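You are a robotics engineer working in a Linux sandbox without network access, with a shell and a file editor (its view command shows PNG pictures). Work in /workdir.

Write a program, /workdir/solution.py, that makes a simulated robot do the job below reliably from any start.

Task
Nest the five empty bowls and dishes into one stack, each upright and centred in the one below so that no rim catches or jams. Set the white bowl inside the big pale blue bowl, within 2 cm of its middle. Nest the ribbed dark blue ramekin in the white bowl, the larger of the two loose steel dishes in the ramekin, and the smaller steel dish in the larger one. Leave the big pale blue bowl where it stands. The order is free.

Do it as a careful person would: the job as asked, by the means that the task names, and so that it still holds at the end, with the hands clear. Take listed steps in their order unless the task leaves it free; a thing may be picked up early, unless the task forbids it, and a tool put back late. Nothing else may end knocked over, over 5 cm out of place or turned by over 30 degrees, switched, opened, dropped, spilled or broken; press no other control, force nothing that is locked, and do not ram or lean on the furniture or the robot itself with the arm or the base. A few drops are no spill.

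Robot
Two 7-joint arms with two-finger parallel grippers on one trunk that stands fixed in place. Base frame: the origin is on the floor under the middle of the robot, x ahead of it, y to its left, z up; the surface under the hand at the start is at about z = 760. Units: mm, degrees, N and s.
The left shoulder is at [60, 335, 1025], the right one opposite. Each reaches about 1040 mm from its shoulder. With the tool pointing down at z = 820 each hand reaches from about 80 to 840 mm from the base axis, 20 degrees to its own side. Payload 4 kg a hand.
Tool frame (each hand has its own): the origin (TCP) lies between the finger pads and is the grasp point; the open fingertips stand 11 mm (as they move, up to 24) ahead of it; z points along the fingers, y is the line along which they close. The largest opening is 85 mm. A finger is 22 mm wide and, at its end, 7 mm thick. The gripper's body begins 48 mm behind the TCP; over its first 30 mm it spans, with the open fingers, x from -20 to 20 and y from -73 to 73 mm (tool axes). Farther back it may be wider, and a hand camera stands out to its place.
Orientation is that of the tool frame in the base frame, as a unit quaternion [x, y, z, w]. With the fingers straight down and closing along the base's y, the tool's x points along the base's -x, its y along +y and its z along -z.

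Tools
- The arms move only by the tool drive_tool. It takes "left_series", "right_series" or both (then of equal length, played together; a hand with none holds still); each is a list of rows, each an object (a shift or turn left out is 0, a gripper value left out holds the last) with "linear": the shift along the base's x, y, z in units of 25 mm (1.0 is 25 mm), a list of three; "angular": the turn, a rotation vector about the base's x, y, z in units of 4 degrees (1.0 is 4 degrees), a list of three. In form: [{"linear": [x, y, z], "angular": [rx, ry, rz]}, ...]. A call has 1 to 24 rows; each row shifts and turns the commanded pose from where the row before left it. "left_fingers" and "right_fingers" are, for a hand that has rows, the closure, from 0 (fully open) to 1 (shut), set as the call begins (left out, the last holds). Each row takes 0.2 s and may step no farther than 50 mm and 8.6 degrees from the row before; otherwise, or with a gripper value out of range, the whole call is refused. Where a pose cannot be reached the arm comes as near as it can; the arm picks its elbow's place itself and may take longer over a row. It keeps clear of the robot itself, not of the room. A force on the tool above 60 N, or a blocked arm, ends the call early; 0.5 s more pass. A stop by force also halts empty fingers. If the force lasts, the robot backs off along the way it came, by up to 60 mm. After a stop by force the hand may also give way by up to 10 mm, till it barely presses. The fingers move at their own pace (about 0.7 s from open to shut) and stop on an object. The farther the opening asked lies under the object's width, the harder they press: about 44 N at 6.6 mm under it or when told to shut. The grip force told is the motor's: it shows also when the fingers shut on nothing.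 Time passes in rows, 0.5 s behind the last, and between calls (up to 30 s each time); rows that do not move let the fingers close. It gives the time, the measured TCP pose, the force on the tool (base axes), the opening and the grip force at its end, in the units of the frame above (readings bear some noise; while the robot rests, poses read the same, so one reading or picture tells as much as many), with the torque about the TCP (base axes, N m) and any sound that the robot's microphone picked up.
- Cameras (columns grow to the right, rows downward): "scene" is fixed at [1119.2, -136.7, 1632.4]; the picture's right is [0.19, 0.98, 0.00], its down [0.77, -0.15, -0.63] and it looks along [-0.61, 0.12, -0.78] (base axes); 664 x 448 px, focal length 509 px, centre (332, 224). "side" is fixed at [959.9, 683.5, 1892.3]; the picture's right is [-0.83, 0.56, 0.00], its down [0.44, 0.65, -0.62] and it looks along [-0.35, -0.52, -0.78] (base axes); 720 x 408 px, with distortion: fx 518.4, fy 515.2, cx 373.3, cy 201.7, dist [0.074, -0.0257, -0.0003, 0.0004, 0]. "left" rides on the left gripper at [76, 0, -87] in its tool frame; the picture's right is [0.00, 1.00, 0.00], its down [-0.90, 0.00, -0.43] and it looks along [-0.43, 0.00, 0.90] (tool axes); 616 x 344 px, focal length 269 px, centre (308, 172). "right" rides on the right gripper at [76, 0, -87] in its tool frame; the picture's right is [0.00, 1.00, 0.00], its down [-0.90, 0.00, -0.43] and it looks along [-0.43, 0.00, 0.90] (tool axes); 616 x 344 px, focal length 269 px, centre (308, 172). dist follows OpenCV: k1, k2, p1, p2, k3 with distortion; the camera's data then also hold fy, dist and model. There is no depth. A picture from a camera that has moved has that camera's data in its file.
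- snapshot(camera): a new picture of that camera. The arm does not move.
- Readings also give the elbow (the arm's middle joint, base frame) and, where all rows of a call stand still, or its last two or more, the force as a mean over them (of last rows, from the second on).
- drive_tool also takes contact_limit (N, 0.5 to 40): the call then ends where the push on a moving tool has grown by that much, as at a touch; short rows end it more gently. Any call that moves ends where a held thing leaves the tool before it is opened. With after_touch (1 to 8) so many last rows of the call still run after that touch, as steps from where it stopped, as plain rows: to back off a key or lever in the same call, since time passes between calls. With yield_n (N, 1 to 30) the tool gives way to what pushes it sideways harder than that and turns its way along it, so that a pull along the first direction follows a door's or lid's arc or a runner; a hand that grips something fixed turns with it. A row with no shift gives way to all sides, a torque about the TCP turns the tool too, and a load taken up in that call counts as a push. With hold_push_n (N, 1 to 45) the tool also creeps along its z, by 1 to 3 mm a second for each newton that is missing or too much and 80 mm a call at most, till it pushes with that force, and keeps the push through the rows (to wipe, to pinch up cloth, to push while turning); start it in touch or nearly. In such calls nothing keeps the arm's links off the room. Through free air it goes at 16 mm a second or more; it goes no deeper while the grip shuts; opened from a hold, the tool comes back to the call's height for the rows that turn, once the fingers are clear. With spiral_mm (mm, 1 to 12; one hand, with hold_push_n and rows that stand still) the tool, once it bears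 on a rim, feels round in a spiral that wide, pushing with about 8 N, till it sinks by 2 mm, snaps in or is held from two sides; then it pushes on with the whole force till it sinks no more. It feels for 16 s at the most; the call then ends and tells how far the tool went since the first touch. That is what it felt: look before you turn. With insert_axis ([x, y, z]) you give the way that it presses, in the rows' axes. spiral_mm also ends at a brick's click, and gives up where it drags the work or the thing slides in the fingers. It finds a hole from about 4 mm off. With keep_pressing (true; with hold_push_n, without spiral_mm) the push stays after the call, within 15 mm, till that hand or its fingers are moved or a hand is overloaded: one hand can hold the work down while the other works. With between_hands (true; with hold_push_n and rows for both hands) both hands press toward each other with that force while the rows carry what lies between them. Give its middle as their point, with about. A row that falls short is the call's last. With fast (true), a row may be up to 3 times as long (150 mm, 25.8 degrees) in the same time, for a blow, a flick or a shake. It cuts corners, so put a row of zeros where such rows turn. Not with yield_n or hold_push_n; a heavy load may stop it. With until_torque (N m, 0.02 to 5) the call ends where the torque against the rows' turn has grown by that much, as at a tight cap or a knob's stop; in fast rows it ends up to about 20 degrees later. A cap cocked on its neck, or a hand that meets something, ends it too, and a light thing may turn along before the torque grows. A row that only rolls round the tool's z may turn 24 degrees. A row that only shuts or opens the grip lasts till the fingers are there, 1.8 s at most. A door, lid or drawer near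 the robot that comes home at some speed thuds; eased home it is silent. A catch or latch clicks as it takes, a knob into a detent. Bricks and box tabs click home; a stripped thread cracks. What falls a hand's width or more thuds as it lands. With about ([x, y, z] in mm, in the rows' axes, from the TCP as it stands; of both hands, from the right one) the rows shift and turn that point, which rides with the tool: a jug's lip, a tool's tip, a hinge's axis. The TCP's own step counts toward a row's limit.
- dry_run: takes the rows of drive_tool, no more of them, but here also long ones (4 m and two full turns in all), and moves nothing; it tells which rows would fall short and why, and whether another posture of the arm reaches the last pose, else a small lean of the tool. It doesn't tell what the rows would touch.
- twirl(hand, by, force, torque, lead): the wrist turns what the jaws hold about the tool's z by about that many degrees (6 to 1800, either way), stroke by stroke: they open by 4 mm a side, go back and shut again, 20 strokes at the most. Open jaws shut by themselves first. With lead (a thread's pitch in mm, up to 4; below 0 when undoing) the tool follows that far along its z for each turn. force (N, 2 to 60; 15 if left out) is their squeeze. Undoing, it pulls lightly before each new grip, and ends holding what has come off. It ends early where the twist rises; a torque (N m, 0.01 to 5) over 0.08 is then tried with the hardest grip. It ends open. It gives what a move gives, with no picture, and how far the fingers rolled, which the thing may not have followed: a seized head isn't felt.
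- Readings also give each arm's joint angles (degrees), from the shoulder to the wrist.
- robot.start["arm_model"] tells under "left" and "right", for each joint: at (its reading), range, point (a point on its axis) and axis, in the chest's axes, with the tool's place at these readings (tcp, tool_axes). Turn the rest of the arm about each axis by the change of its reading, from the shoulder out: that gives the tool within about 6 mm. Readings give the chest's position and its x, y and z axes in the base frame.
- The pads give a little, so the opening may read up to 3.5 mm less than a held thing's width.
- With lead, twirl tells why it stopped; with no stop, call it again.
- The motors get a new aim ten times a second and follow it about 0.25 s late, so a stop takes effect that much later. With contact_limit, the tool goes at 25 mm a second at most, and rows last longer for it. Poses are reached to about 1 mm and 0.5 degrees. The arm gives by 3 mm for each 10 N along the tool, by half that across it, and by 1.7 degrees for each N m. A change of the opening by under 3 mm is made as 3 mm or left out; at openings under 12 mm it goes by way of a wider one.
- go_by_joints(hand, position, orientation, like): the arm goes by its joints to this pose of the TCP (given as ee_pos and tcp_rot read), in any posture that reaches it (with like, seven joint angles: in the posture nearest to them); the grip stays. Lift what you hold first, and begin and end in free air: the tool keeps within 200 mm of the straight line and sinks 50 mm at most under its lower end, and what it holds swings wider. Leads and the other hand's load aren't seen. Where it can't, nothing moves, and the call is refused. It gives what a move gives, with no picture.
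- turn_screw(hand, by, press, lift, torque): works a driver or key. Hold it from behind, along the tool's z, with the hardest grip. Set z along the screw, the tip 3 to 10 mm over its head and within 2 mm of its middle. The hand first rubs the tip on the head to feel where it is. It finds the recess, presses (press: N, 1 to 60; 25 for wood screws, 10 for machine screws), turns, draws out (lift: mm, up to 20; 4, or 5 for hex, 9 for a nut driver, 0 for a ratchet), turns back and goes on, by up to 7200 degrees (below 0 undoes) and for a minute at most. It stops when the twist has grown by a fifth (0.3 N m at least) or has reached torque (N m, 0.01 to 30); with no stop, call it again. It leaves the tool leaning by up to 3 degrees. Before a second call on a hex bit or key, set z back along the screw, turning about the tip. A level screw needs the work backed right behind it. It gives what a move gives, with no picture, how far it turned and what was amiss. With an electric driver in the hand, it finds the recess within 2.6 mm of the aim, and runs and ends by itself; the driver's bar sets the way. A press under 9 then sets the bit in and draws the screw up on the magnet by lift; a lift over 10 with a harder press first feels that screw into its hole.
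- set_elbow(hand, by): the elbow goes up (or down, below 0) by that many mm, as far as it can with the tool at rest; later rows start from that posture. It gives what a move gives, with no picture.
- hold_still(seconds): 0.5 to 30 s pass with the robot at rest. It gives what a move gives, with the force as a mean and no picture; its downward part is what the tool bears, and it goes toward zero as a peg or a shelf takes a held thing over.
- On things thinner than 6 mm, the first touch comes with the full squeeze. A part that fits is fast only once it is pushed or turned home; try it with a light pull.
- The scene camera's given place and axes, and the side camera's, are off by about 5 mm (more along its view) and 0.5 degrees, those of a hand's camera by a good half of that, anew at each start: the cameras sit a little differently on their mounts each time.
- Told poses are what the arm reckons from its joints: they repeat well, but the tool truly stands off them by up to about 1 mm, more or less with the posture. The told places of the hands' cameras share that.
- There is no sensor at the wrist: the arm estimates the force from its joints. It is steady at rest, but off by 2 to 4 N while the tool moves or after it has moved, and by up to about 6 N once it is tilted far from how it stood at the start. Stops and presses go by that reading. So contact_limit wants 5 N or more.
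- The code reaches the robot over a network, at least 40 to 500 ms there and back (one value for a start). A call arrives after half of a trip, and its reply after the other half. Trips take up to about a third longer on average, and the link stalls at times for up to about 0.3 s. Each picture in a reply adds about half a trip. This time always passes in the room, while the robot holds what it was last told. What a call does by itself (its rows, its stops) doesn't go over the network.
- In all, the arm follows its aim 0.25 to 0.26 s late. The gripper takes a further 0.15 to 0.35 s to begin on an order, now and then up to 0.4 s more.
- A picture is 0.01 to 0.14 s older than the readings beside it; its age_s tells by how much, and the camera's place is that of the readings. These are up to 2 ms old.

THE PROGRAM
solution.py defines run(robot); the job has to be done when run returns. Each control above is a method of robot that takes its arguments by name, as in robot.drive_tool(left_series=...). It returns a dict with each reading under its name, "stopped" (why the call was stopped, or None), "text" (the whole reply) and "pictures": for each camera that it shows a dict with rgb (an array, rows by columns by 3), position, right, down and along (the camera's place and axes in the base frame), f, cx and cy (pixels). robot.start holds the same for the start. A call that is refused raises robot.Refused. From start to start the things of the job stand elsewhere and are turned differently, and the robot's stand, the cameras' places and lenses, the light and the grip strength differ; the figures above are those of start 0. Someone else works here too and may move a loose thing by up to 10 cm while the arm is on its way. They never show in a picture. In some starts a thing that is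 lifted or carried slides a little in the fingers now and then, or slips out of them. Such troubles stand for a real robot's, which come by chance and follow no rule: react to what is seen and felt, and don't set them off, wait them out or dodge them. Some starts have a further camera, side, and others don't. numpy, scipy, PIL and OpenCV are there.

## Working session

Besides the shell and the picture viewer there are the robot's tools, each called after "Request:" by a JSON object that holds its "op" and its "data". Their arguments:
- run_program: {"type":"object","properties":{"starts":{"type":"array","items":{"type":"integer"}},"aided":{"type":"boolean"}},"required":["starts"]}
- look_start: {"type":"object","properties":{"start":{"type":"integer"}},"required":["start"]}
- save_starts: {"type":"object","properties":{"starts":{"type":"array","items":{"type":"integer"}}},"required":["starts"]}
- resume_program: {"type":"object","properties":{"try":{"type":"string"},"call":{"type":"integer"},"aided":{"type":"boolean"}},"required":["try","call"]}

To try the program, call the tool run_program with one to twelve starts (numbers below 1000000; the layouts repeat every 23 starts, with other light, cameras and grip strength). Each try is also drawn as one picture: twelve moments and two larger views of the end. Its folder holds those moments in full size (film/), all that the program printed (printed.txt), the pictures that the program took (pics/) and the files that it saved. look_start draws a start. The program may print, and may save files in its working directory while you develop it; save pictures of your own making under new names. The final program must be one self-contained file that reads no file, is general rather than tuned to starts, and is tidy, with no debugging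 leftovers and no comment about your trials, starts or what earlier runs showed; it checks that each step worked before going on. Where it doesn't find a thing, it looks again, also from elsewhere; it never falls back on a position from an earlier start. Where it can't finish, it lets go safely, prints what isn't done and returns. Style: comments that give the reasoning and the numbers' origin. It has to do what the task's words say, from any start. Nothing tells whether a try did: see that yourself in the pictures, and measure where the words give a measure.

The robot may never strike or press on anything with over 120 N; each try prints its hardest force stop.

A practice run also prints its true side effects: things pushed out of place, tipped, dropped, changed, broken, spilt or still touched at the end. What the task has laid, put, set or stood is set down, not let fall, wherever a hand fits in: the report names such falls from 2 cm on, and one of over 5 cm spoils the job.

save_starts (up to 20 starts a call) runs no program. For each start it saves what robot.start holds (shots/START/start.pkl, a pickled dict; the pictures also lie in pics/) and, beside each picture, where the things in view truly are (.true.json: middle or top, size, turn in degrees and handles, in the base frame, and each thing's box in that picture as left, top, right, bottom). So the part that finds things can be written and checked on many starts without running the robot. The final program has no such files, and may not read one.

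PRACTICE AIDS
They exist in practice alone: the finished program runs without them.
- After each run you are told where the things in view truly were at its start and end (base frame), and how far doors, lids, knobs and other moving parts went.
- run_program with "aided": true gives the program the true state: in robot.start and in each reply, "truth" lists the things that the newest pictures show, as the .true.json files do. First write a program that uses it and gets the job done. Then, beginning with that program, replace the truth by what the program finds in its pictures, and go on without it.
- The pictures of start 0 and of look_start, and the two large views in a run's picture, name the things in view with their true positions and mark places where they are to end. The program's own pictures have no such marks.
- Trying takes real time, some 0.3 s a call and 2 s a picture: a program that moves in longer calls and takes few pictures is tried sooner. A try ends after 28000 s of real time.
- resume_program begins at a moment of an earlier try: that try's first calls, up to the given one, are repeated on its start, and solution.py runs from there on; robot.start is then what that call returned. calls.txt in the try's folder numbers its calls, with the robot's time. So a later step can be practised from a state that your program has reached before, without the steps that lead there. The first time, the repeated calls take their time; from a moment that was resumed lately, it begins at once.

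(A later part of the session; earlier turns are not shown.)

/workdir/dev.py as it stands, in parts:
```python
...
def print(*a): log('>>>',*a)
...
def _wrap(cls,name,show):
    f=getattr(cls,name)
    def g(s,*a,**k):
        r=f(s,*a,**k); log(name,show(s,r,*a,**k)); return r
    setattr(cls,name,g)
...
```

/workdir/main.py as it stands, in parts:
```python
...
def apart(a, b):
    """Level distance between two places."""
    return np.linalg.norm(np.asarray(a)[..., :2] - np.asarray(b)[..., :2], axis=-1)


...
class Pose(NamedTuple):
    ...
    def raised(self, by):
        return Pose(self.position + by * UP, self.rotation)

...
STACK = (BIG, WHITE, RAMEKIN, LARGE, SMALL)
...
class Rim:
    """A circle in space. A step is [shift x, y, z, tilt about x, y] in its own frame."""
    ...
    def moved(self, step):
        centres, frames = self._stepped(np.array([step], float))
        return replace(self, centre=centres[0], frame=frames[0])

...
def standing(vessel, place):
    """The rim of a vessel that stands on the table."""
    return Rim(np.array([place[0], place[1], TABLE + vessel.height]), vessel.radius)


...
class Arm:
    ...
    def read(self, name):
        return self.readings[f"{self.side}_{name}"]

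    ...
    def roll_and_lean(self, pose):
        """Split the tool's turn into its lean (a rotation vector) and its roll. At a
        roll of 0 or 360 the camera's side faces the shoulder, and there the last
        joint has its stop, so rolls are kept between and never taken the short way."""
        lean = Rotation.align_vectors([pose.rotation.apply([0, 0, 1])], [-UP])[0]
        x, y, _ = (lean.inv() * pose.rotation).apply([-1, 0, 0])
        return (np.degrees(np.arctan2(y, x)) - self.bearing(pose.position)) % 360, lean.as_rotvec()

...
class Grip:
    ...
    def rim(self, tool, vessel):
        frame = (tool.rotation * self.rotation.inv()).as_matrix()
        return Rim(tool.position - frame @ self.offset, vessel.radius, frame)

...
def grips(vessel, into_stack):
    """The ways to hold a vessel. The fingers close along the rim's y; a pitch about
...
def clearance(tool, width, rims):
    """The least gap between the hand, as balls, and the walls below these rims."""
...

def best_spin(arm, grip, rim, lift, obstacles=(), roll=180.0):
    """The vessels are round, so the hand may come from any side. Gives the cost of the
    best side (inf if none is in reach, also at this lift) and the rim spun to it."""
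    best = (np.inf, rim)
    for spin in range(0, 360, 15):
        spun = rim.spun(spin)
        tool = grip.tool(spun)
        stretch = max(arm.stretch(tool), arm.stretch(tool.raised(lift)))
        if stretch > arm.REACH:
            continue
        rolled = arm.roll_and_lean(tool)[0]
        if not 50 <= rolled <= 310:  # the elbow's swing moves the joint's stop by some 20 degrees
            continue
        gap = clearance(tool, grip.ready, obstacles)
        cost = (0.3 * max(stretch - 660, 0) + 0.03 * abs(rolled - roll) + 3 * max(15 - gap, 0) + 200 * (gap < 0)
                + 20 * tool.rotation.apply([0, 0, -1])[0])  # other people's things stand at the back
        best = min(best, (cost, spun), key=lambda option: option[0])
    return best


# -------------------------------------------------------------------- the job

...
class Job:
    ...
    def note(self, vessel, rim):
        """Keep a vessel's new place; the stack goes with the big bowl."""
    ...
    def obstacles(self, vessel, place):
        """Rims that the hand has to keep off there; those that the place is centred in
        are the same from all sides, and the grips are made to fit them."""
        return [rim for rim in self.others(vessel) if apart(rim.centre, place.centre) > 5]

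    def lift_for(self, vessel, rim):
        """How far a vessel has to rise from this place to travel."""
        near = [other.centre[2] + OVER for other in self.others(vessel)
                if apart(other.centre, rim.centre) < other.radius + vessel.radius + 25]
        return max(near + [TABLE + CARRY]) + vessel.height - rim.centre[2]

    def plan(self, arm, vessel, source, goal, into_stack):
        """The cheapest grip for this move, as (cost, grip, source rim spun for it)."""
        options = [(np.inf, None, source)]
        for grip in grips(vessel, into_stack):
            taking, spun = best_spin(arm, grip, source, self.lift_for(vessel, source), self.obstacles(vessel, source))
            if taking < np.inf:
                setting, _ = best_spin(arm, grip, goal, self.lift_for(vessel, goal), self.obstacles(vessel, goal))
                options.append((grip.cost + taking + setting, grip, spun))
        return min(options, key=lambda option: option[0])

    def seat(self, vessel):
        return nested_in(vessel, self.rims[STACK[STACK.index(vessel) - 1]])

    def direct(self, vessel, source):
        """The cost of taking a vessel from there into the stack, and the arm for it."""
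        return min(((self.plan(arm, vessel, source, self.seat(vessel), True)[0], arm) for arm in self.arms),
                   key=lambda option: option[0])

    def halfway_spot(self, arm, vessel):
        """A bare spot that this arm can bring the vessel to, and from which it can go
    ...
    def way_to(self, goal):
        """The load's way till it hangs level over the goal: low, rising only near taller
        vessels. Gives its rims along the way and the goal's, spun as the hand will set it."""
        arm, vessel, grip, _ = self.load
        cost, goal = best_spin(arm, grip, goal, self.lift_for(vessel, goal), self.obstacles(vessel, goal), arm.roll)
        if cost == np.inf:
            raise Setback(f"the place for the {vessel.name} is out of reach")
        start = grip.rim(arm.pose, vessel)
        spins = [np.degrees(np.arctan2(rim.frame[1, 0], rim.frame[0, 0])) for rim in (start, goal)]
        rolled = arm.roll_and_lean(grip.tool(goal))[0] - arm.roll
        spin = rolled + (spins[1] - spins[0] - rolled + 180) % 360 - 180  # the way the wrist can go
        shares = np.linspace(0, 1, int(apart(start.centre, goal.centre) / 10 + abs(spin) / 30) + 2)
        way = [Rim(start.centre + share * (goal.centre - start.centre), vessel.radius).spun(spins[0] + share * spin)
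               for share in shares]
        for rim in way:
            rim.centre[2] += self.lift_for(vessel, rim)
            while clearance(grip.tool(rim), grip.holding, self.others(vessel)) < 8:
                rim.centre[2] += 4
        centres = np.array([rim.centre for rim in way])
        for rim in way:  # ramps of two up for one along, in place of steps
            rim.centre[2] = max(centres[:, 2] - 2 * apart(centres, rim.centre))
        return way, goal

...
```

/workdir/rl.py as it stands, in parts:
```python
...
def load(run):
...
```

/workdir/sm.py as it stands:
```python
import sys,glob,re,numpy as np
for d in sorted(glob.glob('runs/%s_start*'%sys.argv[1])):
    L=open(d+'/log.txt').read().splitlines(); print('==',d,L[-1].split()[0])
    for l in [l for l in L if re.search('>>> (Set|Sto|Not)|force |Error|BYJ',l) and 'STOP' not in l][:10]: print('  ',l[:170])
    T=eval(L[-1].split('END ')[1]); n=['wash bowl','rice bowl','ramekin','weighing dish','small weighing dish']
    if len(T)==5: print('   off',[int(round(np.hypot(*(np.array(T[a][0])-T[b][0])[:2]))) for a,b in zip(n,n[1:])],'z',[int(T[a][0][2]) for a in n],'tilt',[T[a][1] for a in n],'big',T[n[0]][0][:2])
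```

```bash
cd /workdir && grep -v "camera_offset\|spot_on_table" runs/019_start113/log.txt | cut -c1-175 | sed -n 1,62p
```

```text
 42.4 #17   find pick_up rice bowl pic 7 x1 scope 5 sup 0.93 c [708. 428. 806.] tilt 0.0 err [ 0. -0.  0.] ttilt 0
 49.8 #21 settle [-0.   0.3  0.8]
 51.9 #22 set_fingers 0 -> 5.9 g 28.0 F [-0.5, -0.1, 0.7] z 815.2 roll 97 stretch 520
 54.1 #24    truth rice bowl -> [708.0, 428.0, 817.0] tilt 1
 54.1 #24   find check_hold rice bowl pic 8 x1 scope 8 sup 0.91 c [708.5 427.7 839.7] tilt 0.9 err [ 0.4  0.  -0.3] ttilt 1
 54.1 #24 check_hold pinch [ 0.9 52.1  9.8] [16.8  1.  -0.1]
 57.2 #26    truth rice bowl -> [688.0, 293.0, 820.0] tilt 1
 57.2 #26   find check_hold rice bowl pic 9 x1 scope 8 sup 0.71 c [688.  293.3 842.7] tilt 0.2 err [-0.   0.2 -0.3] ttilt 1
 57.2 #26 check_hold pinch [ 0.8 52.3  9.1] [17.1  1.  -0.1]
 61.1 #28    truth rice bowl -> [664.0, 130.0, 852.0] tilt 0
 61.1 #28   find check_hold rice bowl pic 10 x1 scope 8 sup 0.75 c [664.4 130.3 874.7] tilt 0.1 err [ 0.4  0.3 -0.3] ttilt 0
 61.1 #28 check_hold pinch [ 0.9 52.3  9. ] [17.2  0.6 -0.1]
 61.1 #28   find follow_stack wash bowl pic 10 x1 scope 5 sup 0.96 c [663.9 130.8 816. ] tilt 0.0 err [-0.1 -0.2 -0. ] ttilt 0
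 72.2 #33 settle [ 0.2 -0.4  0.3]
 73.5 #34 step_down z 825.2 F [-0.9, 0.0, -0.5] w 5.9
 74.9 #35 step_down z 824.2 F [-0.8, -0.1, -0.4] w 5.9
 76.3 #36 step_down z 823.5 F [-0.6, 0.1, -0.3] w 5.9
 77.7 #37 step_down z 822.0 F [-1.0, 0.2, -0.5] w 5.9
 79.0 #38 step_down z 821.9 F [-0.9, 0.1, 0.5] w 5.9
 80.3 #39 step_down z 821.9 F [-1.4, 0.3, 3.2] w 5.9
 82.3 #40 set_fingers 12 -> 11.9 g 0.1 F [-0.3, -0.6, 1.5] z 820.3 roll 110 stretch 510
 87.9 #44    truth rice bowl -> [665.0, 130.0, 790.0] tilt 0
 99.9 #50   find in_stack rice bowl pic 14 x3 scope 12 sup 0.90 c [664.8 130.  813.9] tilt 0.3 err [-0.1 -0.2  0.9] ttilt 0
 99.9 #50 >>> The white bowl sits in the big pale blue bowl.
121.1 #59   find in_stack rice bowl pic 18 x3 scope 12 sup 0.97 c [664.6 129.1 814.1] tilt 0.5 err [-0.2 -1.   1.1] ttilt 0
137.1 #67   find pick_up ramekin pic 22 x1 scope 5 sup 0.85 c [ 739.1 -330.7  806. ] tilt 0.0 err [-0.9 -0.7  0. ] ttilt 0
144.5 #71 settle [ 0.1 -0.2 -0. ]
146.5 #72 set_fingers 0 -> 6.6 g 29.0 F [0.9, -1.1, -1.2] z 812.4 roll 183 stretch 579
148.7 #74    truth ramekin -> [742.0, -331.0, 821.0] tilt 2
148.7 #74   find check_hold ramekin pic 23 x1 scope 8 sup 0.90 c [ 740.7 -332.4  845.4] tilt 1.7 err [-1.  -0.8  1.4] ttilt 2
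148.7 #74 check_hold pinch [ 2.9 40.8  4.5] [ 2.8 19.   0.5]
153.8 #76    truth ramekin -> [690.0, -23.0, 818.0] tilt 1
153.8 #76   find check_hold ramekin pic 24 x1 scope 8 sup 0.89 c [689.4 -24.9 842.5] tilt 0.7 err [-0.5 -1.7  1.5] ttilt 1
153.8 #76 check_hold pinch [ 3.  40.3  4.3] [ 2.3 18.5  0.5]
157.6 #78    truth ramekin -> [665.0, 131.0, 850.0] tilt 1
157.6 #78   find check_hold ramekin pic 25 x1 scope 8 sup 0.89 c [664.3 129.1 875. ] tilt 0.2 err [-0.6 -1.9  2. ] ttilt 1
157.6 #78 check_hold pinch [ 2.4 40.6  4.4] [ 2.4 18.7  0.5]
157.6 #78   find follow_stack wash bowl pic 25 x1 scope 5 sup 0.98 c [663.8 129.9 816. ] tilt 0.0 err [-0.2 -1.1  0. ] ttilt 0
162.8 #80 settle [ 0.2 -0.3  0. ]
164.1 #81 step_down z 846.2 F [-0.2, -0.7, -3.0] w 6.3
165.5 #82 step_down z 845.0 F [-0.8, -0.7, -2.7] w 6.3
166.9 #83 step_down z 845.0 F [-0.9, -0.8, -2.2] w 6.3
168.2 #84 step_down z 844.8 F [-0.8, -1.3, -0.2] w 6.3
170.2 #85 set_fingers 12 -> 11.9 g 0.0 F [0.0, -0.8, -0.6] z 843.0 roll 160 stretch 656
175.4 #89    truth ramekin -> [667.0, 131.0, 816.0] tilt 3
188.8 #95   find in_stack ramekin pic 29 x3 scope 12 sup 0.91 c [666.4 129.  841.2] tilt 2.0 err [ 0.1 -1.7  2.2] ttilt 3
188.8 #95 >>> The ramekin sits in the white bowl.
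218.5 #108   find pick_up weighing dish pic 35 x1 scope 5 sup 0.86 c [931.4 255.1 781. ] tilt 0.0 err [-0.6  1.1 -0.5] ttilt 0
222.8 #110 settle [ 0.2 -0.  -0.1]
224.8 #111 set_fingers 62.400000000000006 -> 67.2 g 19.4 F [-0.6, -1.7, 0.4] z 785.8 roll 185 stretch 719
226.9 #113    truth weighing dish -> [931.0, 254.0, 806.0] tilt 1
226.9 #113   find check_hold weighing dish pic 36 x1 scope 6 sup 0.83 c [930.4 254.8 815.6] tilt 0.5 err [-0.5  0.8 -0.9] ttilt 1
226.9 #113 check_hold across [1.9 0.2 5.3] [ 0.2 29.7  0.1]
231.1 #115    truth weighing dish -> [731.0, 323.0, 807.0] tilt 0
231.1 #115   find check_hold weighing dish pic 37 x1 scope 6 sup 0.85 c [731.4 324.7 817.4] tilt 3.0 err [-0.2  1.7 -0.1] ttilt 0
231.1 #115 check_hold across [3.4 0.2 4.9] [ 0.2 32.4  0. ]
236.4 #117 settle [-0.3 -0.2 -0.1]
237.7 #118 step_down z 788.0 F [-0.8, -0.5, 1.6] w 66.1
239.1 #119 step_down z 787.3 F [-0.1, 0.3, 0.6] w 66.1
240.4 #120 step_down z 787.1 F [0.2, 0.5, 2.4] w 66.1
241.8 #121 step_down z 786.9 F [0.5, 0.6, 2.7] w 66.1
243.9 #122 set_fingers 79.4 -> 80.1 g 0.0 F [-0.3, -1.1, 1.7] z 785.5 roll 180 stretch 500
```

```bash
cd /workdir && python3 - <<'EOF'
import json,glob,numpy as np,collections
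rows=[]
for s in range(23):
    D={}
    for k in (s,s+23):
        for f in glob.glob(f'shots/{k}/pics/*.true.json')+glob.glob(f'shots/{k}/*.true.json'):
            T=json.load(open(f)); T=T if isinstance(T,list) else T.get('things',T)
            for t in T:
                if t.get('centre'): D.setdefault(t['name'],np.array(t['centre']))
    rows.append(D)
print(collections.Counter(n for D in rows for n in D))
ref={}
for n in rows[3]:
    if n not in ('wash bowl','rice bowl','ramekin','weighing dish','small weighing dish'): ref[n]=rows[3][n]
for D in rows:
    offs=[D[n]-ref[n] for n in ref if n in D]
    if offs:
        for n in D:
            if n not in ref and n not in ('wash bowl','rice bowl','ramekin','weighing dish','small weighing dish'): ref[n]=D[n]-offs[0]
for s,D in enumerate(rows):
    offs=[(D[n]-ref[n])[:2] for n in ref if n in D]
    o=np.median(offs,axis=0) if offs else None
    N=['wash bowl','rice bowl','ramekin','weighing dish','small weighing dish']
    d=[int(min(np.hypot(D[n][0]-60,D[n][1]-y) for y in(335,-335))) for n in N if n in D]
    print(s,o,[tuple(int(v) for v in (D[n][:2]-o)) for n in N if n in D] if o is not None else None,d)
EOF
```

```text
Counter({'rice bowl': 23, 'ramekin': 23, 'weighing dish': 23, 'small weighing dish': 23, 'wash bowl': 22, 'tester slider': 11, 'calibration weight': 6, 'battery tester': 4, 'teaspoon': 3, 'pocket scale': 1, 'tare key': 1, 'mode key': 1, 'power key': 1})
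0 None None [577, 518, 536, 624, 629]
1 None None [630, 644, 578, 591, 671]
2 None None [588, 593, 515, 666, 611]
3 None None [678, 559, 642, 620, 520]
4 None None [596, 563, 574, 638, 622]
5 None None [639, 526, 608, 618, 558]
6 None None [577, 492, 522, 672, 608]
7 None None [613, 611, 559, 753, 673]
8 None None [526, 512, 431, 650, 624]
9 None None [587, 587, 650, 520, 521]
10 None None [541, 573, 574, 547, 561]
11 None None [570, 550, 652, 676, 521]
12 None None [650, 523, 634, 630, 631]
13 None None [660, 547, 518, 472, 653]
14 None None [630, 451, 504, 564, 627]
15 None None [677, 629, 536, 711, 672]
16 None None [533, 545, 517, 607, 462]
17 None None [617, 506, 485, 528, 614]
18 None None [556, 452, 426, 572, 478]
19 None None [631, 631, 561, 659, 661]
20 None None [628, 519, 542, 574, 652]
21 None None [654, 680, 875, 563]
22 None None [678, 568, 543, 513, 576]
```

```bash
cd /workdir && cat > mc.py <<'EOF'
# planner feasibility on random layouts like the known ones (kinematics only)
import sys,pickle,numpy as np,main as M,collections
L=np.array([
[(573,-69),(545,153),(593,-398),(684,335),(682,-241)],[(623,-52),(664,110),(630,-434),(643,433),(720,-212)],[(560,-24),(629,165),(568,-421),(726,358),(671,-314)],
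[(650,0),(593,166),(700,-281),(680,303),(545,-145)],[(566,19),(607,198),(611,-172),(698,335),(682,-337)],[(632,-49),(571,207),(658,-222),(676,386),(616,-387)],
[(595,117),(552,338),(578,-402),(732,367),(660,-236)],[(596,-36),(660,217),(596,-496),(809,255),(720,-200)],[(534,-106),(572,321),(489,-380),(705,420),(670,-200)],
[(605,-115),(606,117),(707,-265),(575,257),(574,-424)],[(563,-134),(610,172),(630,-406),(607,342),(619,-287)],[(563,-65),(567,121),(712,-371),(729,233),(579,-281)],
[(621,-6),(583,353),(694,-337),(664,154),(667,-162)],[(649,36),(598,233),(571,-421),(531,378),(695,-179)],[(610,26),(510,367),(548,-206),(609,205),(673,-199)],
[(674,-49),(688,293),(596,-317),(748,155),(732,-348)],[(536,-93),(553,101),(545,-516),(664,267),(522,-328)],[(598,-31),(555,229),(544,-294),(582,416),(673,-371)],
[(541,-56),(491,198),(477,-426),(632,320),(536,-290)],[(609,22),(684,235),(593,-157),(714,423),(721,-313)],[(608,-27),(553,170),(595,-243),(633,290),(710,-274)],
[(664,131),(708,428),(740,-330),(932,254),(618,-254)],[(650,0),(599,154),(603,-304),(573,343),(607,-152)]],float)
class R: start=pickle.load(open('shots/0/start.pkl','rb')); Refused=Exception
M.clutter=lambda v,s,r:np.zeros(len(s)); M.Job.fixed_views=lambda s:[]; M.Arm.park=lambda s:None
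rg=np.random.default_rng(int(sys.argv[1])); mu=L.mean(0); sd=L.std(0)*1.1; res=collections.Counter()
for it in range(int(sys.argv[2])):
    while True:
        P=mu+0.8*sd*rg.normal(size=(5,2))+rg.normal(size=2)*[30,30]
        if all(M.apart(P[i],P[j])>M.STACK[i].radius+M.STACK[j].radius+20 for i in range(5) for j in range(i)): break
    j=M.Job(R); out='ok'
    for v,p in zip(M.STACK,P): j.note(v,M.standing(v,p))
    for v in M.STACK[1:]:
        try:
            c,arm=j.direct(v,j.rims[v])
            if c==np.inf:
                arm=min(j.arms,key=lambda a:M.apart(a.shoulder,j.rims[v].centre)); j.note(v,j.halfway_spot(arm,v)); res['relay '+v.name]+=1
                c,arm=j.direct(v,j.rims[v])
            if c>=200: res['tight '+v.name]+=1
            j.rims[v]=j.seat(v)
        except M.Setback as e:
            out='FAIL '+v.name; print(out,P.round().tolist(),[int(min(M.apart(p,a.shoulder) for a in j.arms)) for p in P],flush=True); break
    res[out]+=1
print(res)
EOF
(timeout 560 python3 mc.py 1 150 > mc1.txt & timeout 560 python3 mc.py 2 150 > mc2.txt; wait); cat mc1.txt mc2.txt
```

```text
FAIL larger steel dish [[693.0, -20.0], [608.0, 229.0], [717.0, -349.0], [694.0, 327.0], [671.0, -428.0]] [707, 558, 657, 634, 618]
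FAIL larger steel dish [[702.0, -47.0], [734.0, 191.0], [647.0, -504.0], [807.0, 305.0], [787.0, -325.0]] [703, 689, 611, 747, 726]
FAIL larger steel dish [[688.0, 6.0], [710.0, 253.0], [693.0, -351.0], [853.0, 256.0], [817.0, -123.0]] [708, 655, 632, 796, 785]
Counter({'ok': 147, 'relay larger steel dish': 47, 'relay smaller steel dish': 13, 'FAIL larger steel dish': 3})
FAIL larger steel dish [[693.0, -1.0], [622.0, 206.0], [565.0, -529.0], [704.0, 361.0], [639.0, -380.0]] [715, 576, 541, 644, 580]
FAIL larger steel dish [[704.0, -16.0], [559.0, 188.0], [732.0, -252.0], [761.0, 432.0], [644.0, -338.0]] [718, 519, 677, 708, 583]
Counter({'ok': 148, 'relay larger steel dish': 39, 'relay smaller steel dish': 14, 'FAIL larger steel dish': 2})
```

```bash
cd /workdir && python3 - <<'EOF'
s=open('main.py').read()
def rep(a,b,n=1):
    global s
    assert s.count(a)==n,(a,s.count(a))
    s=s.replace(a,b)
old=s[s.index('def best_spin('):s.index('# -------------------------------------------------------------------- the job')]
new='''def best_spin(arm, grip, rim, lift, obstacles=(), roll=180.0, tip=0.0):
    """The vessels are round, so the hand may come from any side. Gives the cost of the
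    best side (inf if none is in reach, also at this lift) and the rim spun to it, and
    tipped that much about the closing line, on the edge of its foot."""
    best = (np.inf, rim)
    for spin in range(0, 360, 15):
        spun = rim.spun(spin).moved([0, 0, 0.6 * rim.radius * np.sin(np.radians(tip)), 0, tip])
        tool = grip.tool(spun)
        stretch = max(arm.stretch(tool), arm.stretch(tool.raised(lift)))
        if stretch > arm.REACH:
            continue
        rolled = arm.roll_and_lean(tool)[0]
        if not 50 <= rolled <= 310:  # the elbow's swing moves the joint's stop by some 20 degrees
            continue
        gap = clearance(tool, grip.ready, obstacles)
        cost = (0.3 * max(stretch - 660, 0) + 0.03 * abs(rolled - roll) + 3 * max(15 - gap, 0) + 200 * (gap < 0)
                + 5 * tip + 20 * tool.rotation.apply([0, 0, -1])[0])  # the hand leans off the table's far side
        best = min(best, (cost, spun), key=lambda option: option[0])
    return best


'''
s=s.replace(old,new)
rep('''    def plan(self, arm, vessel, source, goal, into_stack):
        """The cheapest grip for this move, as (cost, grip, source rim spun for it)."""
        options = [(np.inf, None, source)]
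        for grip in grips(vessel, into_stack):
            taking, spun = best_spin(arm, grip, source, self.lift_for(vessel, source), self.obstacles(vessel, source))
            if taking < np.inf:
                setting, _ = best_spin(arm, grip, goal, self.lift_for(vessel, goal), self.obstacles(vessel, goal))
                options.append((grip.cost + taking + setting, grip, spun))
''','''    def placing(self, arm, vessel, grip, goal, may_tip):
        """The cost of setting a vessel down there, and the goal spun for it. Spread tips hold
        only upright, but may then tip the dish a little: each degree gains 5 mm of reach."""
        for tip in (0, 3, 6, 9) if may_tip and grip.kind == "within" else (0,):
            cost, spun = best_spin(arm, grip, goal, self.lift_for(vessel, goal), self.obstacles(vessel, goal),
                                   arm.roll if self.load else 180.0, tip)
            if cost < np.inf:
                break
        return cost, spun

    def plan(self, arm, vessel, source, goal, into_stack):
        """The cheapest grip for this move, as (cost, grip, source rim spun for it)."""
        # Tipping is for a stack that neither hand reaches upright; the wrist's height costs 30 mm.
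        far = all(apart(goal.centre, other.shoulder) > Arm.REACH - 30 for other in self.arms)
        options = [(np.inf, None, source)]
        for grip in grips(vessel, into_stack):
            taking, spun = best_spin(arm, grip, source, self.lift_for(vessel, source), self.obstacles(vessel, source))
            if taking < np.inf:
                setting, _ = self.placing(arm, vessel, grip, goal, far and into_stack)
                options.append((grip.cost + taking + setting, grip, spun))
''')
rep('''        cost, goal = best_spin(arm, grip, goal, self.lift_for(vessel, goal), self.obstacles(vessel, goal), arm.roll)
''','''        cost, goal = self.placing(arm, vessel, grip, goal, may_tip=True)
''')
rep('''        way = [Rim(start.centre + share * (goal.centre - start.centre), vessel.radius).spun(spins[0] + share * spin)
               for share in shares]
''','''        way = [Rim(start.centre + share * (goal.centre - start.centre), vessel.radius)
               .spun(spins[0] + share * spin).moved([0, 0, 0, 0, goal.tilt]) for share in shares]
''')
rep('''"""The load's way till it hangs level over the goal: low''','''"""The load's way till it hangs over the goal: low''')
open('main.py','w').write(s)
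EOF
grep -n "finishers" main.py
```

```text
817:        finishers = [other for other in self.arms if self.plan(other, vessel, seat, seat, True)[0] < np.inf]
818:        if len(spots) and finishers:
825:                     + strain[arm] + 3 * np.min([strain[other] for other in finishers], axis=0))
```

```bash
cd /workdir && python3 - <<'EOF'
s=open('main.py').read()
def rep(a,b,n=1):
    global s
    assert s.count(a)==n,(a,s.count(a))
    s=s.replace(a,b)
old=s[s.index('    def placing('):s.index('    def plan(')]
rep(old,'''    def placing(self, arm, vessel, grip, goal):
        """The cost of setting a vessel down there, and the goal spun for it. Spread tips take
        a dish only upright, but may then tip it, and each degree gains 5 mm of reach. That is
        planned only where no upright hand gets to: its wrist's height costs it 30 mm."""
        far = all(apart(goal.centre, other.shoulder) > Arm.REACH - 30 for other in self.arms)
        for tip in (0, 3, 6, 9) if grip.kind == "within" and (far or self.load) else (0,):
            cost, spun = best_spin(arm, grip, goal, self.lift_for(vessel, goal), self.obstacles(vessel, goal),
                                   arm.roll if self.load else 180.0, tip)
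            if cost < np.inf:
                break
        return cost, spun

''')
rep('''        # Tipping is for a stack that neither hand reaches upright; the wrist's height costs 30 mm.
        far = all(apart(goal.centre, other.shoulder) > Arm.REACH - 30 for other in self.arms)
''','')
rep('''                setting, _ = self.placing(arm, vessel, grip, goal, far and into_stack)
                options.append((grip.cost + taking + setting, grip, spun))
''','''                options.append((grip.cost + taking + self.placing(arm, vessel, grip, goal)[0], grip, spun))
''')
rep('''self.placing(arm, vessel, grip, goal, may_tip=True)''','''self.placing(arm, vessel, grip, goal)''')
rep('''        finishers = [other for other in self.arms if self.plan(other, vessel, seat, seat, True)[0] < np.inf]
''','''        finishers = [other for other in self.arms
                     if any(self.placing(other, vessel, grip, seat)[0] < np.inf for grip in grips(vessel, True))]
''')
open('main.py','w').write(s)
EOF
(timeout 560 python3 mc.py 1 150 > mc1.txt & timeout 560 python3 mc.py 2 150 > mc2.txt; wait); cat mc1.txt mc2.txt
cat > short.py <<'EOF'

Arm.REACH = 660.0
_wrap(Job,'way_to',lambda s,r,g:'tip %.1f'%r[1].tilt)
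EOF
cat main.py dev.py short.py > solution.py
```

```text
Counter({'ok': 150, 'relay larger steel dish': 49, 'relay smaller steel dish': 15})
Counter({'ok': 150, 'relay larger steel dish': 36, 'relay smaller steel dish': 14})
```

Request:
{"op": "run_program", "data": {"starts": [3,15,13,22], "aided": true}}

```text
start 3: the program ran to its end; ended at 347 s after 186 calls; force stops 0; side effects: none; picture: runs/020_start3/film.png
truly, at the start (base frame, mm): rice bowl middle [593.0, 166.0, 783.0], turned -153.0 degrees; wash bowl top [650.0, 0.0, 767.0], turned -90.0 degrees; ramekin middle [700.0, -281.0, 783.0], turned 171.0 degrees; weighing dish middle [680.0, 303.0, 771.0], turned 22.0 degrees; small weighing dish middle [545.0, -145.0, 768.0], turned -71.0 degrees; wash bowl middle [650.0, 0.0, 788.0], turned -90.0 degrees
truly, at the end (base frame, mm): rice bowl middle [650.0, 0.0, 790.0], turned -167.0 degrees; wash bowl top [650.0, 0.0, 767.0], turned -90.0 degrees; ramekin middle [650.0, 0.0, 815.0], turned -111.0 degrees; weighing dish middle [651.0, 0.0, 811.0], turned 7.0 degrees; small weighing dish middle [652.0, 1.0, 813.0], turned -73.0 degrees
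truly, parts that move: tare key slides from 0 (shut) to 1 (open) mm: -0 at the start, -0 to -0 on the way, -0 at the end; mode key slides from 0 (shut) to 1 (open) mm: -0 at the start, -0 to -0 on the way, -0 at the end; power key slides from 0 (shut) to 1 (open) mm: -0 at the start, -0 to -0 on the way, -0 at the end; tester slider slides from 0 (shut) to 20 (open) mm: 0 at the start, 0 to 0 on the way, 0 at the end; right work table drawer slides from 0 (shut) to 661 (open) mm: 0 at the start, 0 to 0 on the way, 0 at the end; left work table drawer slides from 0 (shut) to 661 (open) mm: 0 at the start, 0 to 0 on the way, 0 at the end; case hook turns from 0 (shut) to 70 (open) degrees: 0 at the start, 0 to 0 on the way, 0 at the end; tester needle turns from -44 (shut) to 46 (open) degrees: -44 at the start, -44 to -44 on the way, -44 at the end

start 15: the program ran to its end; ended at 441 s after 252 calls; force stops 0; side effects: none; picture: runs/020_start15/film.png
truly, at the start (base frame, mm): rice bowl middle [688.0, 293.0, 783.0], turned -89.0 degrees; wash bowl top [674.0, -49.0, 767.0], turned 50.0 degrees; ramekin middle [596.0, -317.0, 783.0], turned -131.0 degrees; weighing dish middle [748.0, 155.0, 771.0], turned -52.0 degrees; small weighing dish middle [732.0, -348.0, 768.0], turned -98.0 degrees; wash bowl middle [674.0, -49.0, 788.0], turned 50.0 degrees
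truly, at the end (base frame, mm): rice bowl middle [674.0, -49.0, 790.0], turned -120.0 degrees; wash bowl top [674.0, -49.0, 767.0], turned 50.0 degrees; ramekin middle [674.0, -49.0, 815.0], turned -74.0 degrees; weighing dish middle [676.0, -48.0, 811.0], turned -59.0 degrees; small weighing dish middle [677.0, -47.0, 813.0], turned -83.0 degrees
truly, parts that move: tare key slides from 0 (shut) to 1 (open) mm: -0 at the start, -0 to -0 on the way, -0 at the end; mode key slides from 0 (shut) to 1 (open) mm: -0 at the start, -0 to -0 on the way, -0 at the end; power key slides from 0 (shut) to 1 (open) mm: -0 at the start, -0 to -0 on the way, -0 at the end; tester slider slides from 0 (shut) to 20 (open) mm: 0 at the start, 0 to 0 on the way, 0 at the end; left work table drawer slides from 0 (shut) to 661 (open) mm: 0 at the start, 0 to 0 on the way, 0 at the end; weight case lid turns from 0 (shut) to 92 (open) degrees: -0 at the start, -0 to -0 on the way, -0 at the end; case hook turns from 0 (shut) to 70 (open) degrees: 0 at the start, 0 to 0 on the way, 0 at the end; tester needle turns from -44 (shut) to 46 (open) degrees: -44 at the start, -44 to -44 on the way, -44 at the end

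start 13: the program ran to its end; ended at 400 s after 214 calls; force stops 0; side effects: none; picture: runs/020_start13/film.png
truly, at the start (base frame, mm): rice bowl middle [598.0, 233.0, 783.0], turned -52.0 degrees; wash bowl top [649.0, 36.0, 767.0], turned 67.0 degrees; ramekin middle [571.0, -421.0, 783.0], turned -14.0 degrees; weighing dish middle [531.0, 378.0, 771.0], turned -100.0 degrees; small weighing dish middle [695.0, -179.0, 768.0], turned 171.0 degrees; wash bowl middle [649.0, 36.0, 788.0], turned 67.0 degrees; tester slider middle [794.0, -337.0, 777.0], slid to 0.0 (shut 0.0, open 20.0); calibration weight middle [896.0, -129.0, 795.0], turned -74.0 degrees
truly, at the end (base frame, mm): rice bowl middle [647.0, 35.0, 790.0], turned -68.0 degrees; wash bowl top [648.0, 36.0, 767.0], turned 66.0 degrees; ramekin middle [647.0, 35.0, 815.0], turned -60.0 degrees; weighing dish middle [648.0, 34.0, 811.0], turned -130.0 degrees; small weighing dish middle [649.0, 34.0, 813.0], turned 173.0 degrees
truly, parts that move: tester slider slides from 0 (shut) to 20 (open) mm: 0 at the start, 0 to 0 on the way, 0 at the end; tare key slides from 0 (shut) to 1 (open) mm: -0 at the start, -0 to -0 on the way, -0 at the end; mode key slides from 0 (shut) to 1 (open) mm: -0 at the start, -0 to -0 on the way, -0 at the end; power key slides from 0 (shut) to 1 (open) mm: -0 at the start, -0 to -0 on the way, -0 at the end; weight case lid turns from 0 (shut) to 92 (open) degrees: -0 at the start, -0 to -0 on the way, -0 at the end; case hook turns from 0 (shut) to 70 (open) degrees: 0 at the start, 0 to 0 on the way, 0 at the end; tester needle turns from -44 (shut) to 46 (open) degrees: -44 at the start, -44 to -44 on the way, -44 at the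 end

start 22: the program ran to its end; ended at 355 s after 187 calls; force stops 0; side effects: none; picture: runs/020_start22/film.png
truly, at the start (base frame, mm): rice bowl middle [599.0, 154.0, 783.0], turned 168.0 degrees; wash bowl top [650.0, 0.0, 767.0], turned -90.0 degrees; ramekin middle [603.0, -304.0, 783.0], turned -42.0 degrees; weighing dish middle [573.0, 343.0, 771.0], turned 76.0 degrees; small weighing dish middle [607.0, -152.0, 768.0], turned -129.0 degrees; wash bowl middle [650.0, 0.0, 788.0], turned -90.0 degrees
truly, at the end (base frame, mm): rice bowl middle [649.0, 0.0, 790.0], turned 153.0 degrees; wash bowl top [650.0, 0.0, 767.0], turned -90.0 degrees; ramekin middle [649.0, 0.0, 815.0], turned 32.0 degrees; weighing dish middle [650.0, 0.0, 811.0], turned 46.0 degrees; small weighing dish middle [651.0, 0.0, 813.0], turned -130.0 degrees
truly, parts that move: tester slider slides from 0 (shut) to 20 (open) mm: 0 at the start, 0 to 0 on the way, 0 at the end; tare key slides from 0 (shut) to 1 (open) mm: -0 at the start, -0 to -0 on the way, -0 at the end; mode key slides from 0 (shut) to 1 (open) mm: -0 at the start, -0 to -0 on the way, -0 at the end; power key slides from 0 (shut) to 1 (open) mm: -0 at the start, -0 to -0 on the way, -0 at the end; left work table drawer slides from 0 (shut) to 661 (open) mm: 0 at the start, 0 to 0 on the way, 0 at the end; weight case lid turns from 0 (shut) to 92 (open) degrees: -0 at the start, -0 to -0 on the way, -0 at the end; tester needle turns from -44 (shut) to 46 (open) degrees: -44 at the start, -44 to -44 on the way, -44 at the end; case hook turns from 0 (shut) to 70 (open) degrees: 0 at the start, 0 to 0 on the way, 0 at the end
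```

```bash
cd /workdir && cp clean_v5.py solution.py; python3 sm.py 020 | cut -c1-190; grep -h "way_to tip [1-9]" runs/020*/log.txt
```

```text
== runs/020_start13 400.1
   off [1, 0, 1, 1] z [788, 790, 815, 811, 813] tilt [0, 0, 1, 1, 1] big [648.0, 36.0]
== runs/020_start15 440.9
   off [0, 0, 2, 1] z [788, 790, 815, 811, 813] tilt [0, 0, 3, 3, 3] big [674.0, -49.0]
== runs/020_start22 354.4
   off [1, 0, 1, 1] z [788, 790, 815, 811, 813] tilt [0, 0, 2, 2, 2] big [650.0, 0.0]
== runs/020_start3 347.2
   off [0, 0, 1, 1] z [788, 790, 815, 811, 813] tilt [0, 0, 2, 2, 2] big [650.0, 0.0]
212.4 #113 way_to tip 6.0
216.5 #115 way_to tip 6.0
356.4 #191 way_to tip 3.0
268.4 #150 way_to tip 6.0
270.4 #152 way_to tip 6.0
396.5 #227 way_to tip 9.0
399.1 #229 way_to tip 9.0
212.0 #111 way_to tip 6.0
216.2 #113 way_to tip 6.0
305.9 #161 way_to tip 6.0
208.8 #111 way_to tip 6.0
212.6 #113 way_to tip 6.0
299.5 #160 way_to tip 9.0
301.8 #162 way_to tip 9.0
```

```bash
cd /workdir; sed -n 585,835p main.py
```

```text
    y, tip = width / 2, tip_ahead(width)
    half = np.array([(0, y + 3, tip - 5, 7), (0, y + 7, tip - 14, 8), (0, y + 8, tip - 28, 9),
                     (0, y + 28, tip - 52, 12), (0, 60, -70, 18), (76, 25, -87, 25),
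                     (0, 15, -75, 35), (0, 0, -125, 48), (0, 0, -180, 50), (0, 0, -240, 55)])
    balls = np.vstack([half, half * [1, -1, 1, 1]])
    places = tool.place_of(balls[:, :3])
    return min([(np.hypot(apart(places, rim.centre) - rim.radius, np.maximum(places[:, 2] - rim.centre[2], 0))
                 - balls[:, 3]).min() for rim in rims], default=np.inf)


def best_spin(arm, grip, rim, lift, obstacles=(), roll=180.0, tip=0.0):
    """The vessels are round, so the hand may come from any side. Gives the cost of the
    best side (inf if none is in reach, also at this lift) and the rim spun to it, and
    tipped that much about the closing line, on the edge of its foot."""
    best = (np.inf, rim)
    for spin in range(0, 360, 15):
        spun = rim.spun(spin).moved([0, 0, 0.6 * rim.radius * np.sin(np.radians(tip)), 0, tip])
        tool = grip.tool(spun)
        stretch = max(arm.stretch(tool), arm.stretch(tool.raised(lift)))
        if stretch > arm.REACH:
            continue
        rolled = arm.roll_and_lean(tool)[0]
        if not 50 <= rolled <= 310:  # the elbow's swing moves the joint's stop by some 20 degrees
            continue
        gap = clearance(tool, grip.ready, obstacles)
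        cost = (0.3 * max(stretch - 660, 0) + 0.03 * abs(rolled - roll) + 3 * max(15 - gap, 0) + 200 * (gap < 0)
                + 5 * tip + 20 * tool.rotation.apply([0, 0, -1])[0])  # the hand leans off the table's far side
        best = min(best, (cost, spun), key=lambda option: option[0])
    return best


# -------------------------------------------------------------------- the job

CARRY = 36.0  # a carried foot clears dishes and flat clutter (21 mm) by 15 mm, and has no far fall
OVER = 13.0  # gap kept over the rims of taller vessels
MOST_GOES = 8  # for one vessel: two if it has to be fetched nearer first, the rest for setbacks


class Job:
    def __init__(self, robot):
        self.robot = robot
        readings = dict(robot.start)
        self.arms = [Arm(robot, side, readings) for side in ("left", "right")]
        self.rims = {}  # where each vessel was last seen
        self.nested = [BIG]  # the stack so far, as checked
        self.table = []  # places where vessels have stood, so surely table
        self.misses = Counter()  # lifts that came up empty
        self.load = None  # (arm, vessel, grip, where it was picked up) while something is held

    # ---- finding things

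    def fixed_views(self):
        return [View(self.robot.snapshot(camera=name)["pictures"][name])
                for name in self.robot.start["pictures"] if name not in ("left", "right")]

    def ranked_places(self, vessel, views, taken):
        return [place for place in likely_places(vessel, views)
                if all(apart(place, rim.centre) > rim.radius + 0.5 * vessel.radius for rim in taken)
                and any(apart(place, arm.shoulder) < Arm.FARTHEST for arm in self.arms)]

    def survey(self):
        """Rough places of all five; the ramekin's blue and the big bowl's size are the
        surest signs, so these two choose first."""
        views = {name: View(picture) for name, picture in self.robot.start["pictures"].items()}
        for arm in self.arms:
            views[arm.side].hide_fingers(arm.pose, arm.read("width"))
        for vessel in (BIG, RAMEKIN, WHITE, SMALL, LARGE):
            places = self.ranked_places(vessel, views.values(), self.rims.values())
            # With no sign of it, the looking begins straight ahead.
            self.rims[vessel] = standing(vessel, places[0] if places else (600, 0))

    def use(self, arm):
        for other in self.arms:
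            if other is not arm:
                other.park()
        arm.untwist()
        return arm

    def nearest_arm(self, place):
        return self.use(min(self.arms, key=lambda arm: apart(arm.shoulder, place)))

    def spot_on_table(self, arm, vessel, place, count):
        """Look for the vessel round a place; it may have been moved by 10 cm. Gives the
        rim and centred close pictures of it, or None."""
        rim = standing(vessel, place)
        doubt = 12 if arm.mount is None else 0  # how far the camera may be off along its view
        rim = find(rim, arm.look(rim.centre, 1, distance=290), vessel.alone, (135, 135, doubt, 0, 0))
        if rim.support < HINT or apart(rim.centre, arm.shoulder) > Arm.FARTHEST:
            return None
        rim = standing(vessel, rim.centre)
        views = arm.look(rim.centre, count)
        if arm.mount is None:
            arm.mount = camera_offset(rim, views, vessel.alone)
            if arm.mount is None:
                return None
            for view in views:
                view.mount = arm.mount
        upright = find(rim, views, vessel.alone, (12, 12, 0, 0, 0))
        if upright.support > FOUND:
            return upright, views
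        # After a fall it may lean on another. A level ring found this way is some other thing's.
        leaning = find(rim.moved([0, 0, 6, 0, 0]), views, vessel.held, (20, 20, 10, 35, 35))
        return (leaning, views) if leaning.support > FOUND + 0.1 and leaning.tilt > 5 else None

    def search(self, vessel):
        """It isn't where it was: look over the table, first with the fixed cameras,
        then also with the hands' from above, and try the likely places."""
        for arm in self.arms:
            arm.park()
        views, tried = self.fixed_views(), []
        for sweep in (False, True):
            if sweep:
                for y in (420, 140, -140, -420):
                    views += self.nearest_arm((0, y)).look(np.array([640.0, y, TABLE]), 2, distance=400)
            taken = [self.rims[BIG]] if vessel is not BIG else []
            for place in self.ranked_places(vessel, views, taken)[:3]:
                if all(apart(place, earlier) > 40 for earlier in tried):
                    tried.append(place)
                    found = self.spot_on_table(self.nearest_arm(place), vessel, place, 3)
                    if found:
                        self.rims[vessel] = found[0]
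                        return
        raise Setback(f"the {vessel.name} wasn't found")

    def note(self, vessel, rim):
        """Keep a vessel's new place; the stack goes with the big bowl."""
        if vessel is BIG:
            for inner in self.nested[1:]:
                shift = rim.centre - self.rims[BIG].centre
                self.rims[inner] = replace(self.rims[inner], centre=self.rims[inner].centre + shift)
        self.rims[vessel] = rim
        if abs(rim.centre[2] - TABLE - vessel.height) < 2:
            self.table.append(rim.centre[:2])

    def locate(self, arm, vessel, count=2):
        """Measure a vessel that stands on the table; gives the close pictures."""
        count = 3 if arm.mount is None else count
        found = self.spot_on_table(self.use(arm), vessel, self.rims[vessel].centre, count)
        if not found:
            self.search(vessel)
            raise Setback(f"the {vessel.name} wasn't where it had been")
        self.note(vessel, found[0])
        return found[1]

    def in_stack(self, vessel, views):
        """Measure a vessel on top of the stack; gives whether it is there. It is sought in its
        seat, then riding high and askew there or where it left the hand. The stack is full
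        of rings, so the wider searches need more support."""
        seat = self.seat(vessel)
        searches = [(seat, (12, 12, 4, 8, 8), FOUND + 0.03)]
        for x, y, _ in (seat.centre, self.rims[vessel].centre):
            perched = Rim(np.array([x, y, seat.centre[2] + 12]), vessel.radius)
            searches.append((perched, (45, 45, 24, 35, 35), FOUND + 0.1))
        for guess, scope, least in searches:
            rim = find(guess, views, vessel.nested, scope)
            if rim.support > least:
                self.rims[vessel] = rim
                return True
        return False

    def inspect(self, arm):
        """Measure the stack with this arm's camera; if its top has gone, that step is open again."""
        views = self.locate(arm, BIG, 3)
        top = self.nested[-1]
        if top is not BIG and not self.in_stack(top, views):
            self.nested.pop()
            raise Setback(f"the {top.name} isn't seen in the stack any more")

    def fault(self, vessel):
        """What is wrong with the way a vessel sits in the one below, or None."""
        rim, seat = self.rims[vessel], self.seat(vessel)
        off, high = apart(rim.centre, seat.centre), rim.centre[2] - seat.centre[2]
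        if off > vessel.off_centre or rim.tilt > 6 or abs(high) > 4:
            return f"the {vessel.name} sits {off:.0f} mm off centre, {high:.0f} mm high, {rim.tilt:.0f} degrees askew"
        return None

    # ---- planning

    def others(self, vessel):
        return [rim for other, rim in self.rims.items() if other is not vessel]

    def obstacles(self, vessel, place):
        """Rims that the hand has to keep off there; those that the place is centred in
        are the same from all sides, and the grips are made to fit them."""
        return [rim for rim in self.others(vessel) if apart(rim.centre, place.centre) > 5]

    def lift_for(self, vessel, rim):
        """How far a vessel has to rise from this place to travel."""
        near = [other.centre[2] + OVER for other in self.others(vessel)
                if apart(other.centre, rim.centre) < other.radius + vessel.radius + 25]
        return max(near + [TABLE + CARRY]) + vessel.height - rim.centre[2]

    def placing(self, arm, vessel, grip, goal):
        """The cost of setting a vessel down there, and the goal spun for it. Spread tips take
        a dish only upright, but may then tip it, and each degree gains 5 mm of reach. That is
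        planned only where no upright hand gets to: its wrist's height costs it 30 mm."""
        far = all(apart(goal.centre, other.shoulder) > Arm.REACH - 30 for other in self.arms)
        for tip in (0, 3, 6, 9) if grip.kind == "within" and (far or self.load) else (0,):
            cost, spun = best_spin(arm, grip, goal, self.lift_for(vessel, goal), self.obstacles(vessel, goal),
                                   arm.roll if self.load else 180.0, tip)
            if cost < np.inf:
                break
        return cost, spun

    def plan(self, arm, vessel, source, goal, into_stack):
        """The cheapest grip for this move, as (cost, grip, source rim spun for it)."""
        options = [(np.inf, None, source)]
        for grip in grips(vessel, into_stack):
            taking, spun = best_spin(arm, grip, source, self.lift_for(vessel, source), self.obstacles(vessel, source))
            if taking < np.inf:
                options.append((grip.cost + taking + self.placing(arm, vessel, grip, goal)[0], grip, spun))
        return min(options, key=lambda option: option[0])

    def seat(self, vessel):
        return nested_in(vessel, self.rims[STACK[STACK.index(vessel) - 1]])

    def direct(self, vessel, source):
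        """The cost of taking a vessel from there into the stack, and the arm for it."""
        return min(((self.plan(arm, vessel, source, self.seat(vessel), True)[0], arm) for arm in self.arms),
                   key=lambda option: option[0])

    def halfway_spot(self, arm, vessel):
        """A bare spot that this arm can bring the vessel to, and from which it can go
        into the stack. The table is convex, so it runs between places where vessels stood."""
        seat = self.seat(vessel)
        corners = np.array(self.table + [rim.centre[:2] for rim in self.rims.values()], np.float32)
        hull = cv2.convexHull(corners)
        spots = np.array([(x, y) for x in np.arange(400, 900, 15.0) for y in np.arange(-500, 500, 15.0)
                          if cv2.pointPolygonTest(hull, (x, y), True) > -10]).reshape(-1, 2)
        gaps = np.min([apart(spots, rim.centre) - rim.radius - vessel.radius for rim in self.rims.values()], axis=0)
        spots, gaps = spots[gaps > 28], gaps[gaps > 28]
        finishers = [other for other in self.arms
                     if any(self.placing(other, vessel, grip, seat)[0] < np.inf for grip in grips(vessel, True))]
        if len(spots) and finishers:
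            for other in self.arms:
                other.park()  # out of the fixed cameras' way
            # Beyond 670 mm from its shoulder, an upright hand is near the end of its reach.
            strain = {other: np.maximum(apart(spots, other.shoulder) - 670, 0) for other in self.arms}
            costs = (400 * clutter(self.fixed_views(), spots, vessel.radius + 20) + np.maximum(55 - gaps, 0)
                     + 0.05 * apart(spots, self.rims[vessel].centre)
                     + strain[arm] + 3 * np.min([strain[other] for other in finishers], axis=0))
            for spot in spots[np.argsort(costs)[:40]]:
                rim = standing(vessel, spot)
                if max(self.direct(vessel, rim)[0], self.plan(arm, vessel, self.rims[vessel], rim, False)[0]) < 200:
                    return rim
        raise Setback(f"no arm can take the {vessel.name} to the stack")

    # ---- handling

    def pick_up(self, arm, vessel, grip, source):
        entry = 32.0 if grip.kind == "pinch" else 24.0  # leaves the tips some 15 mm over the rim
```

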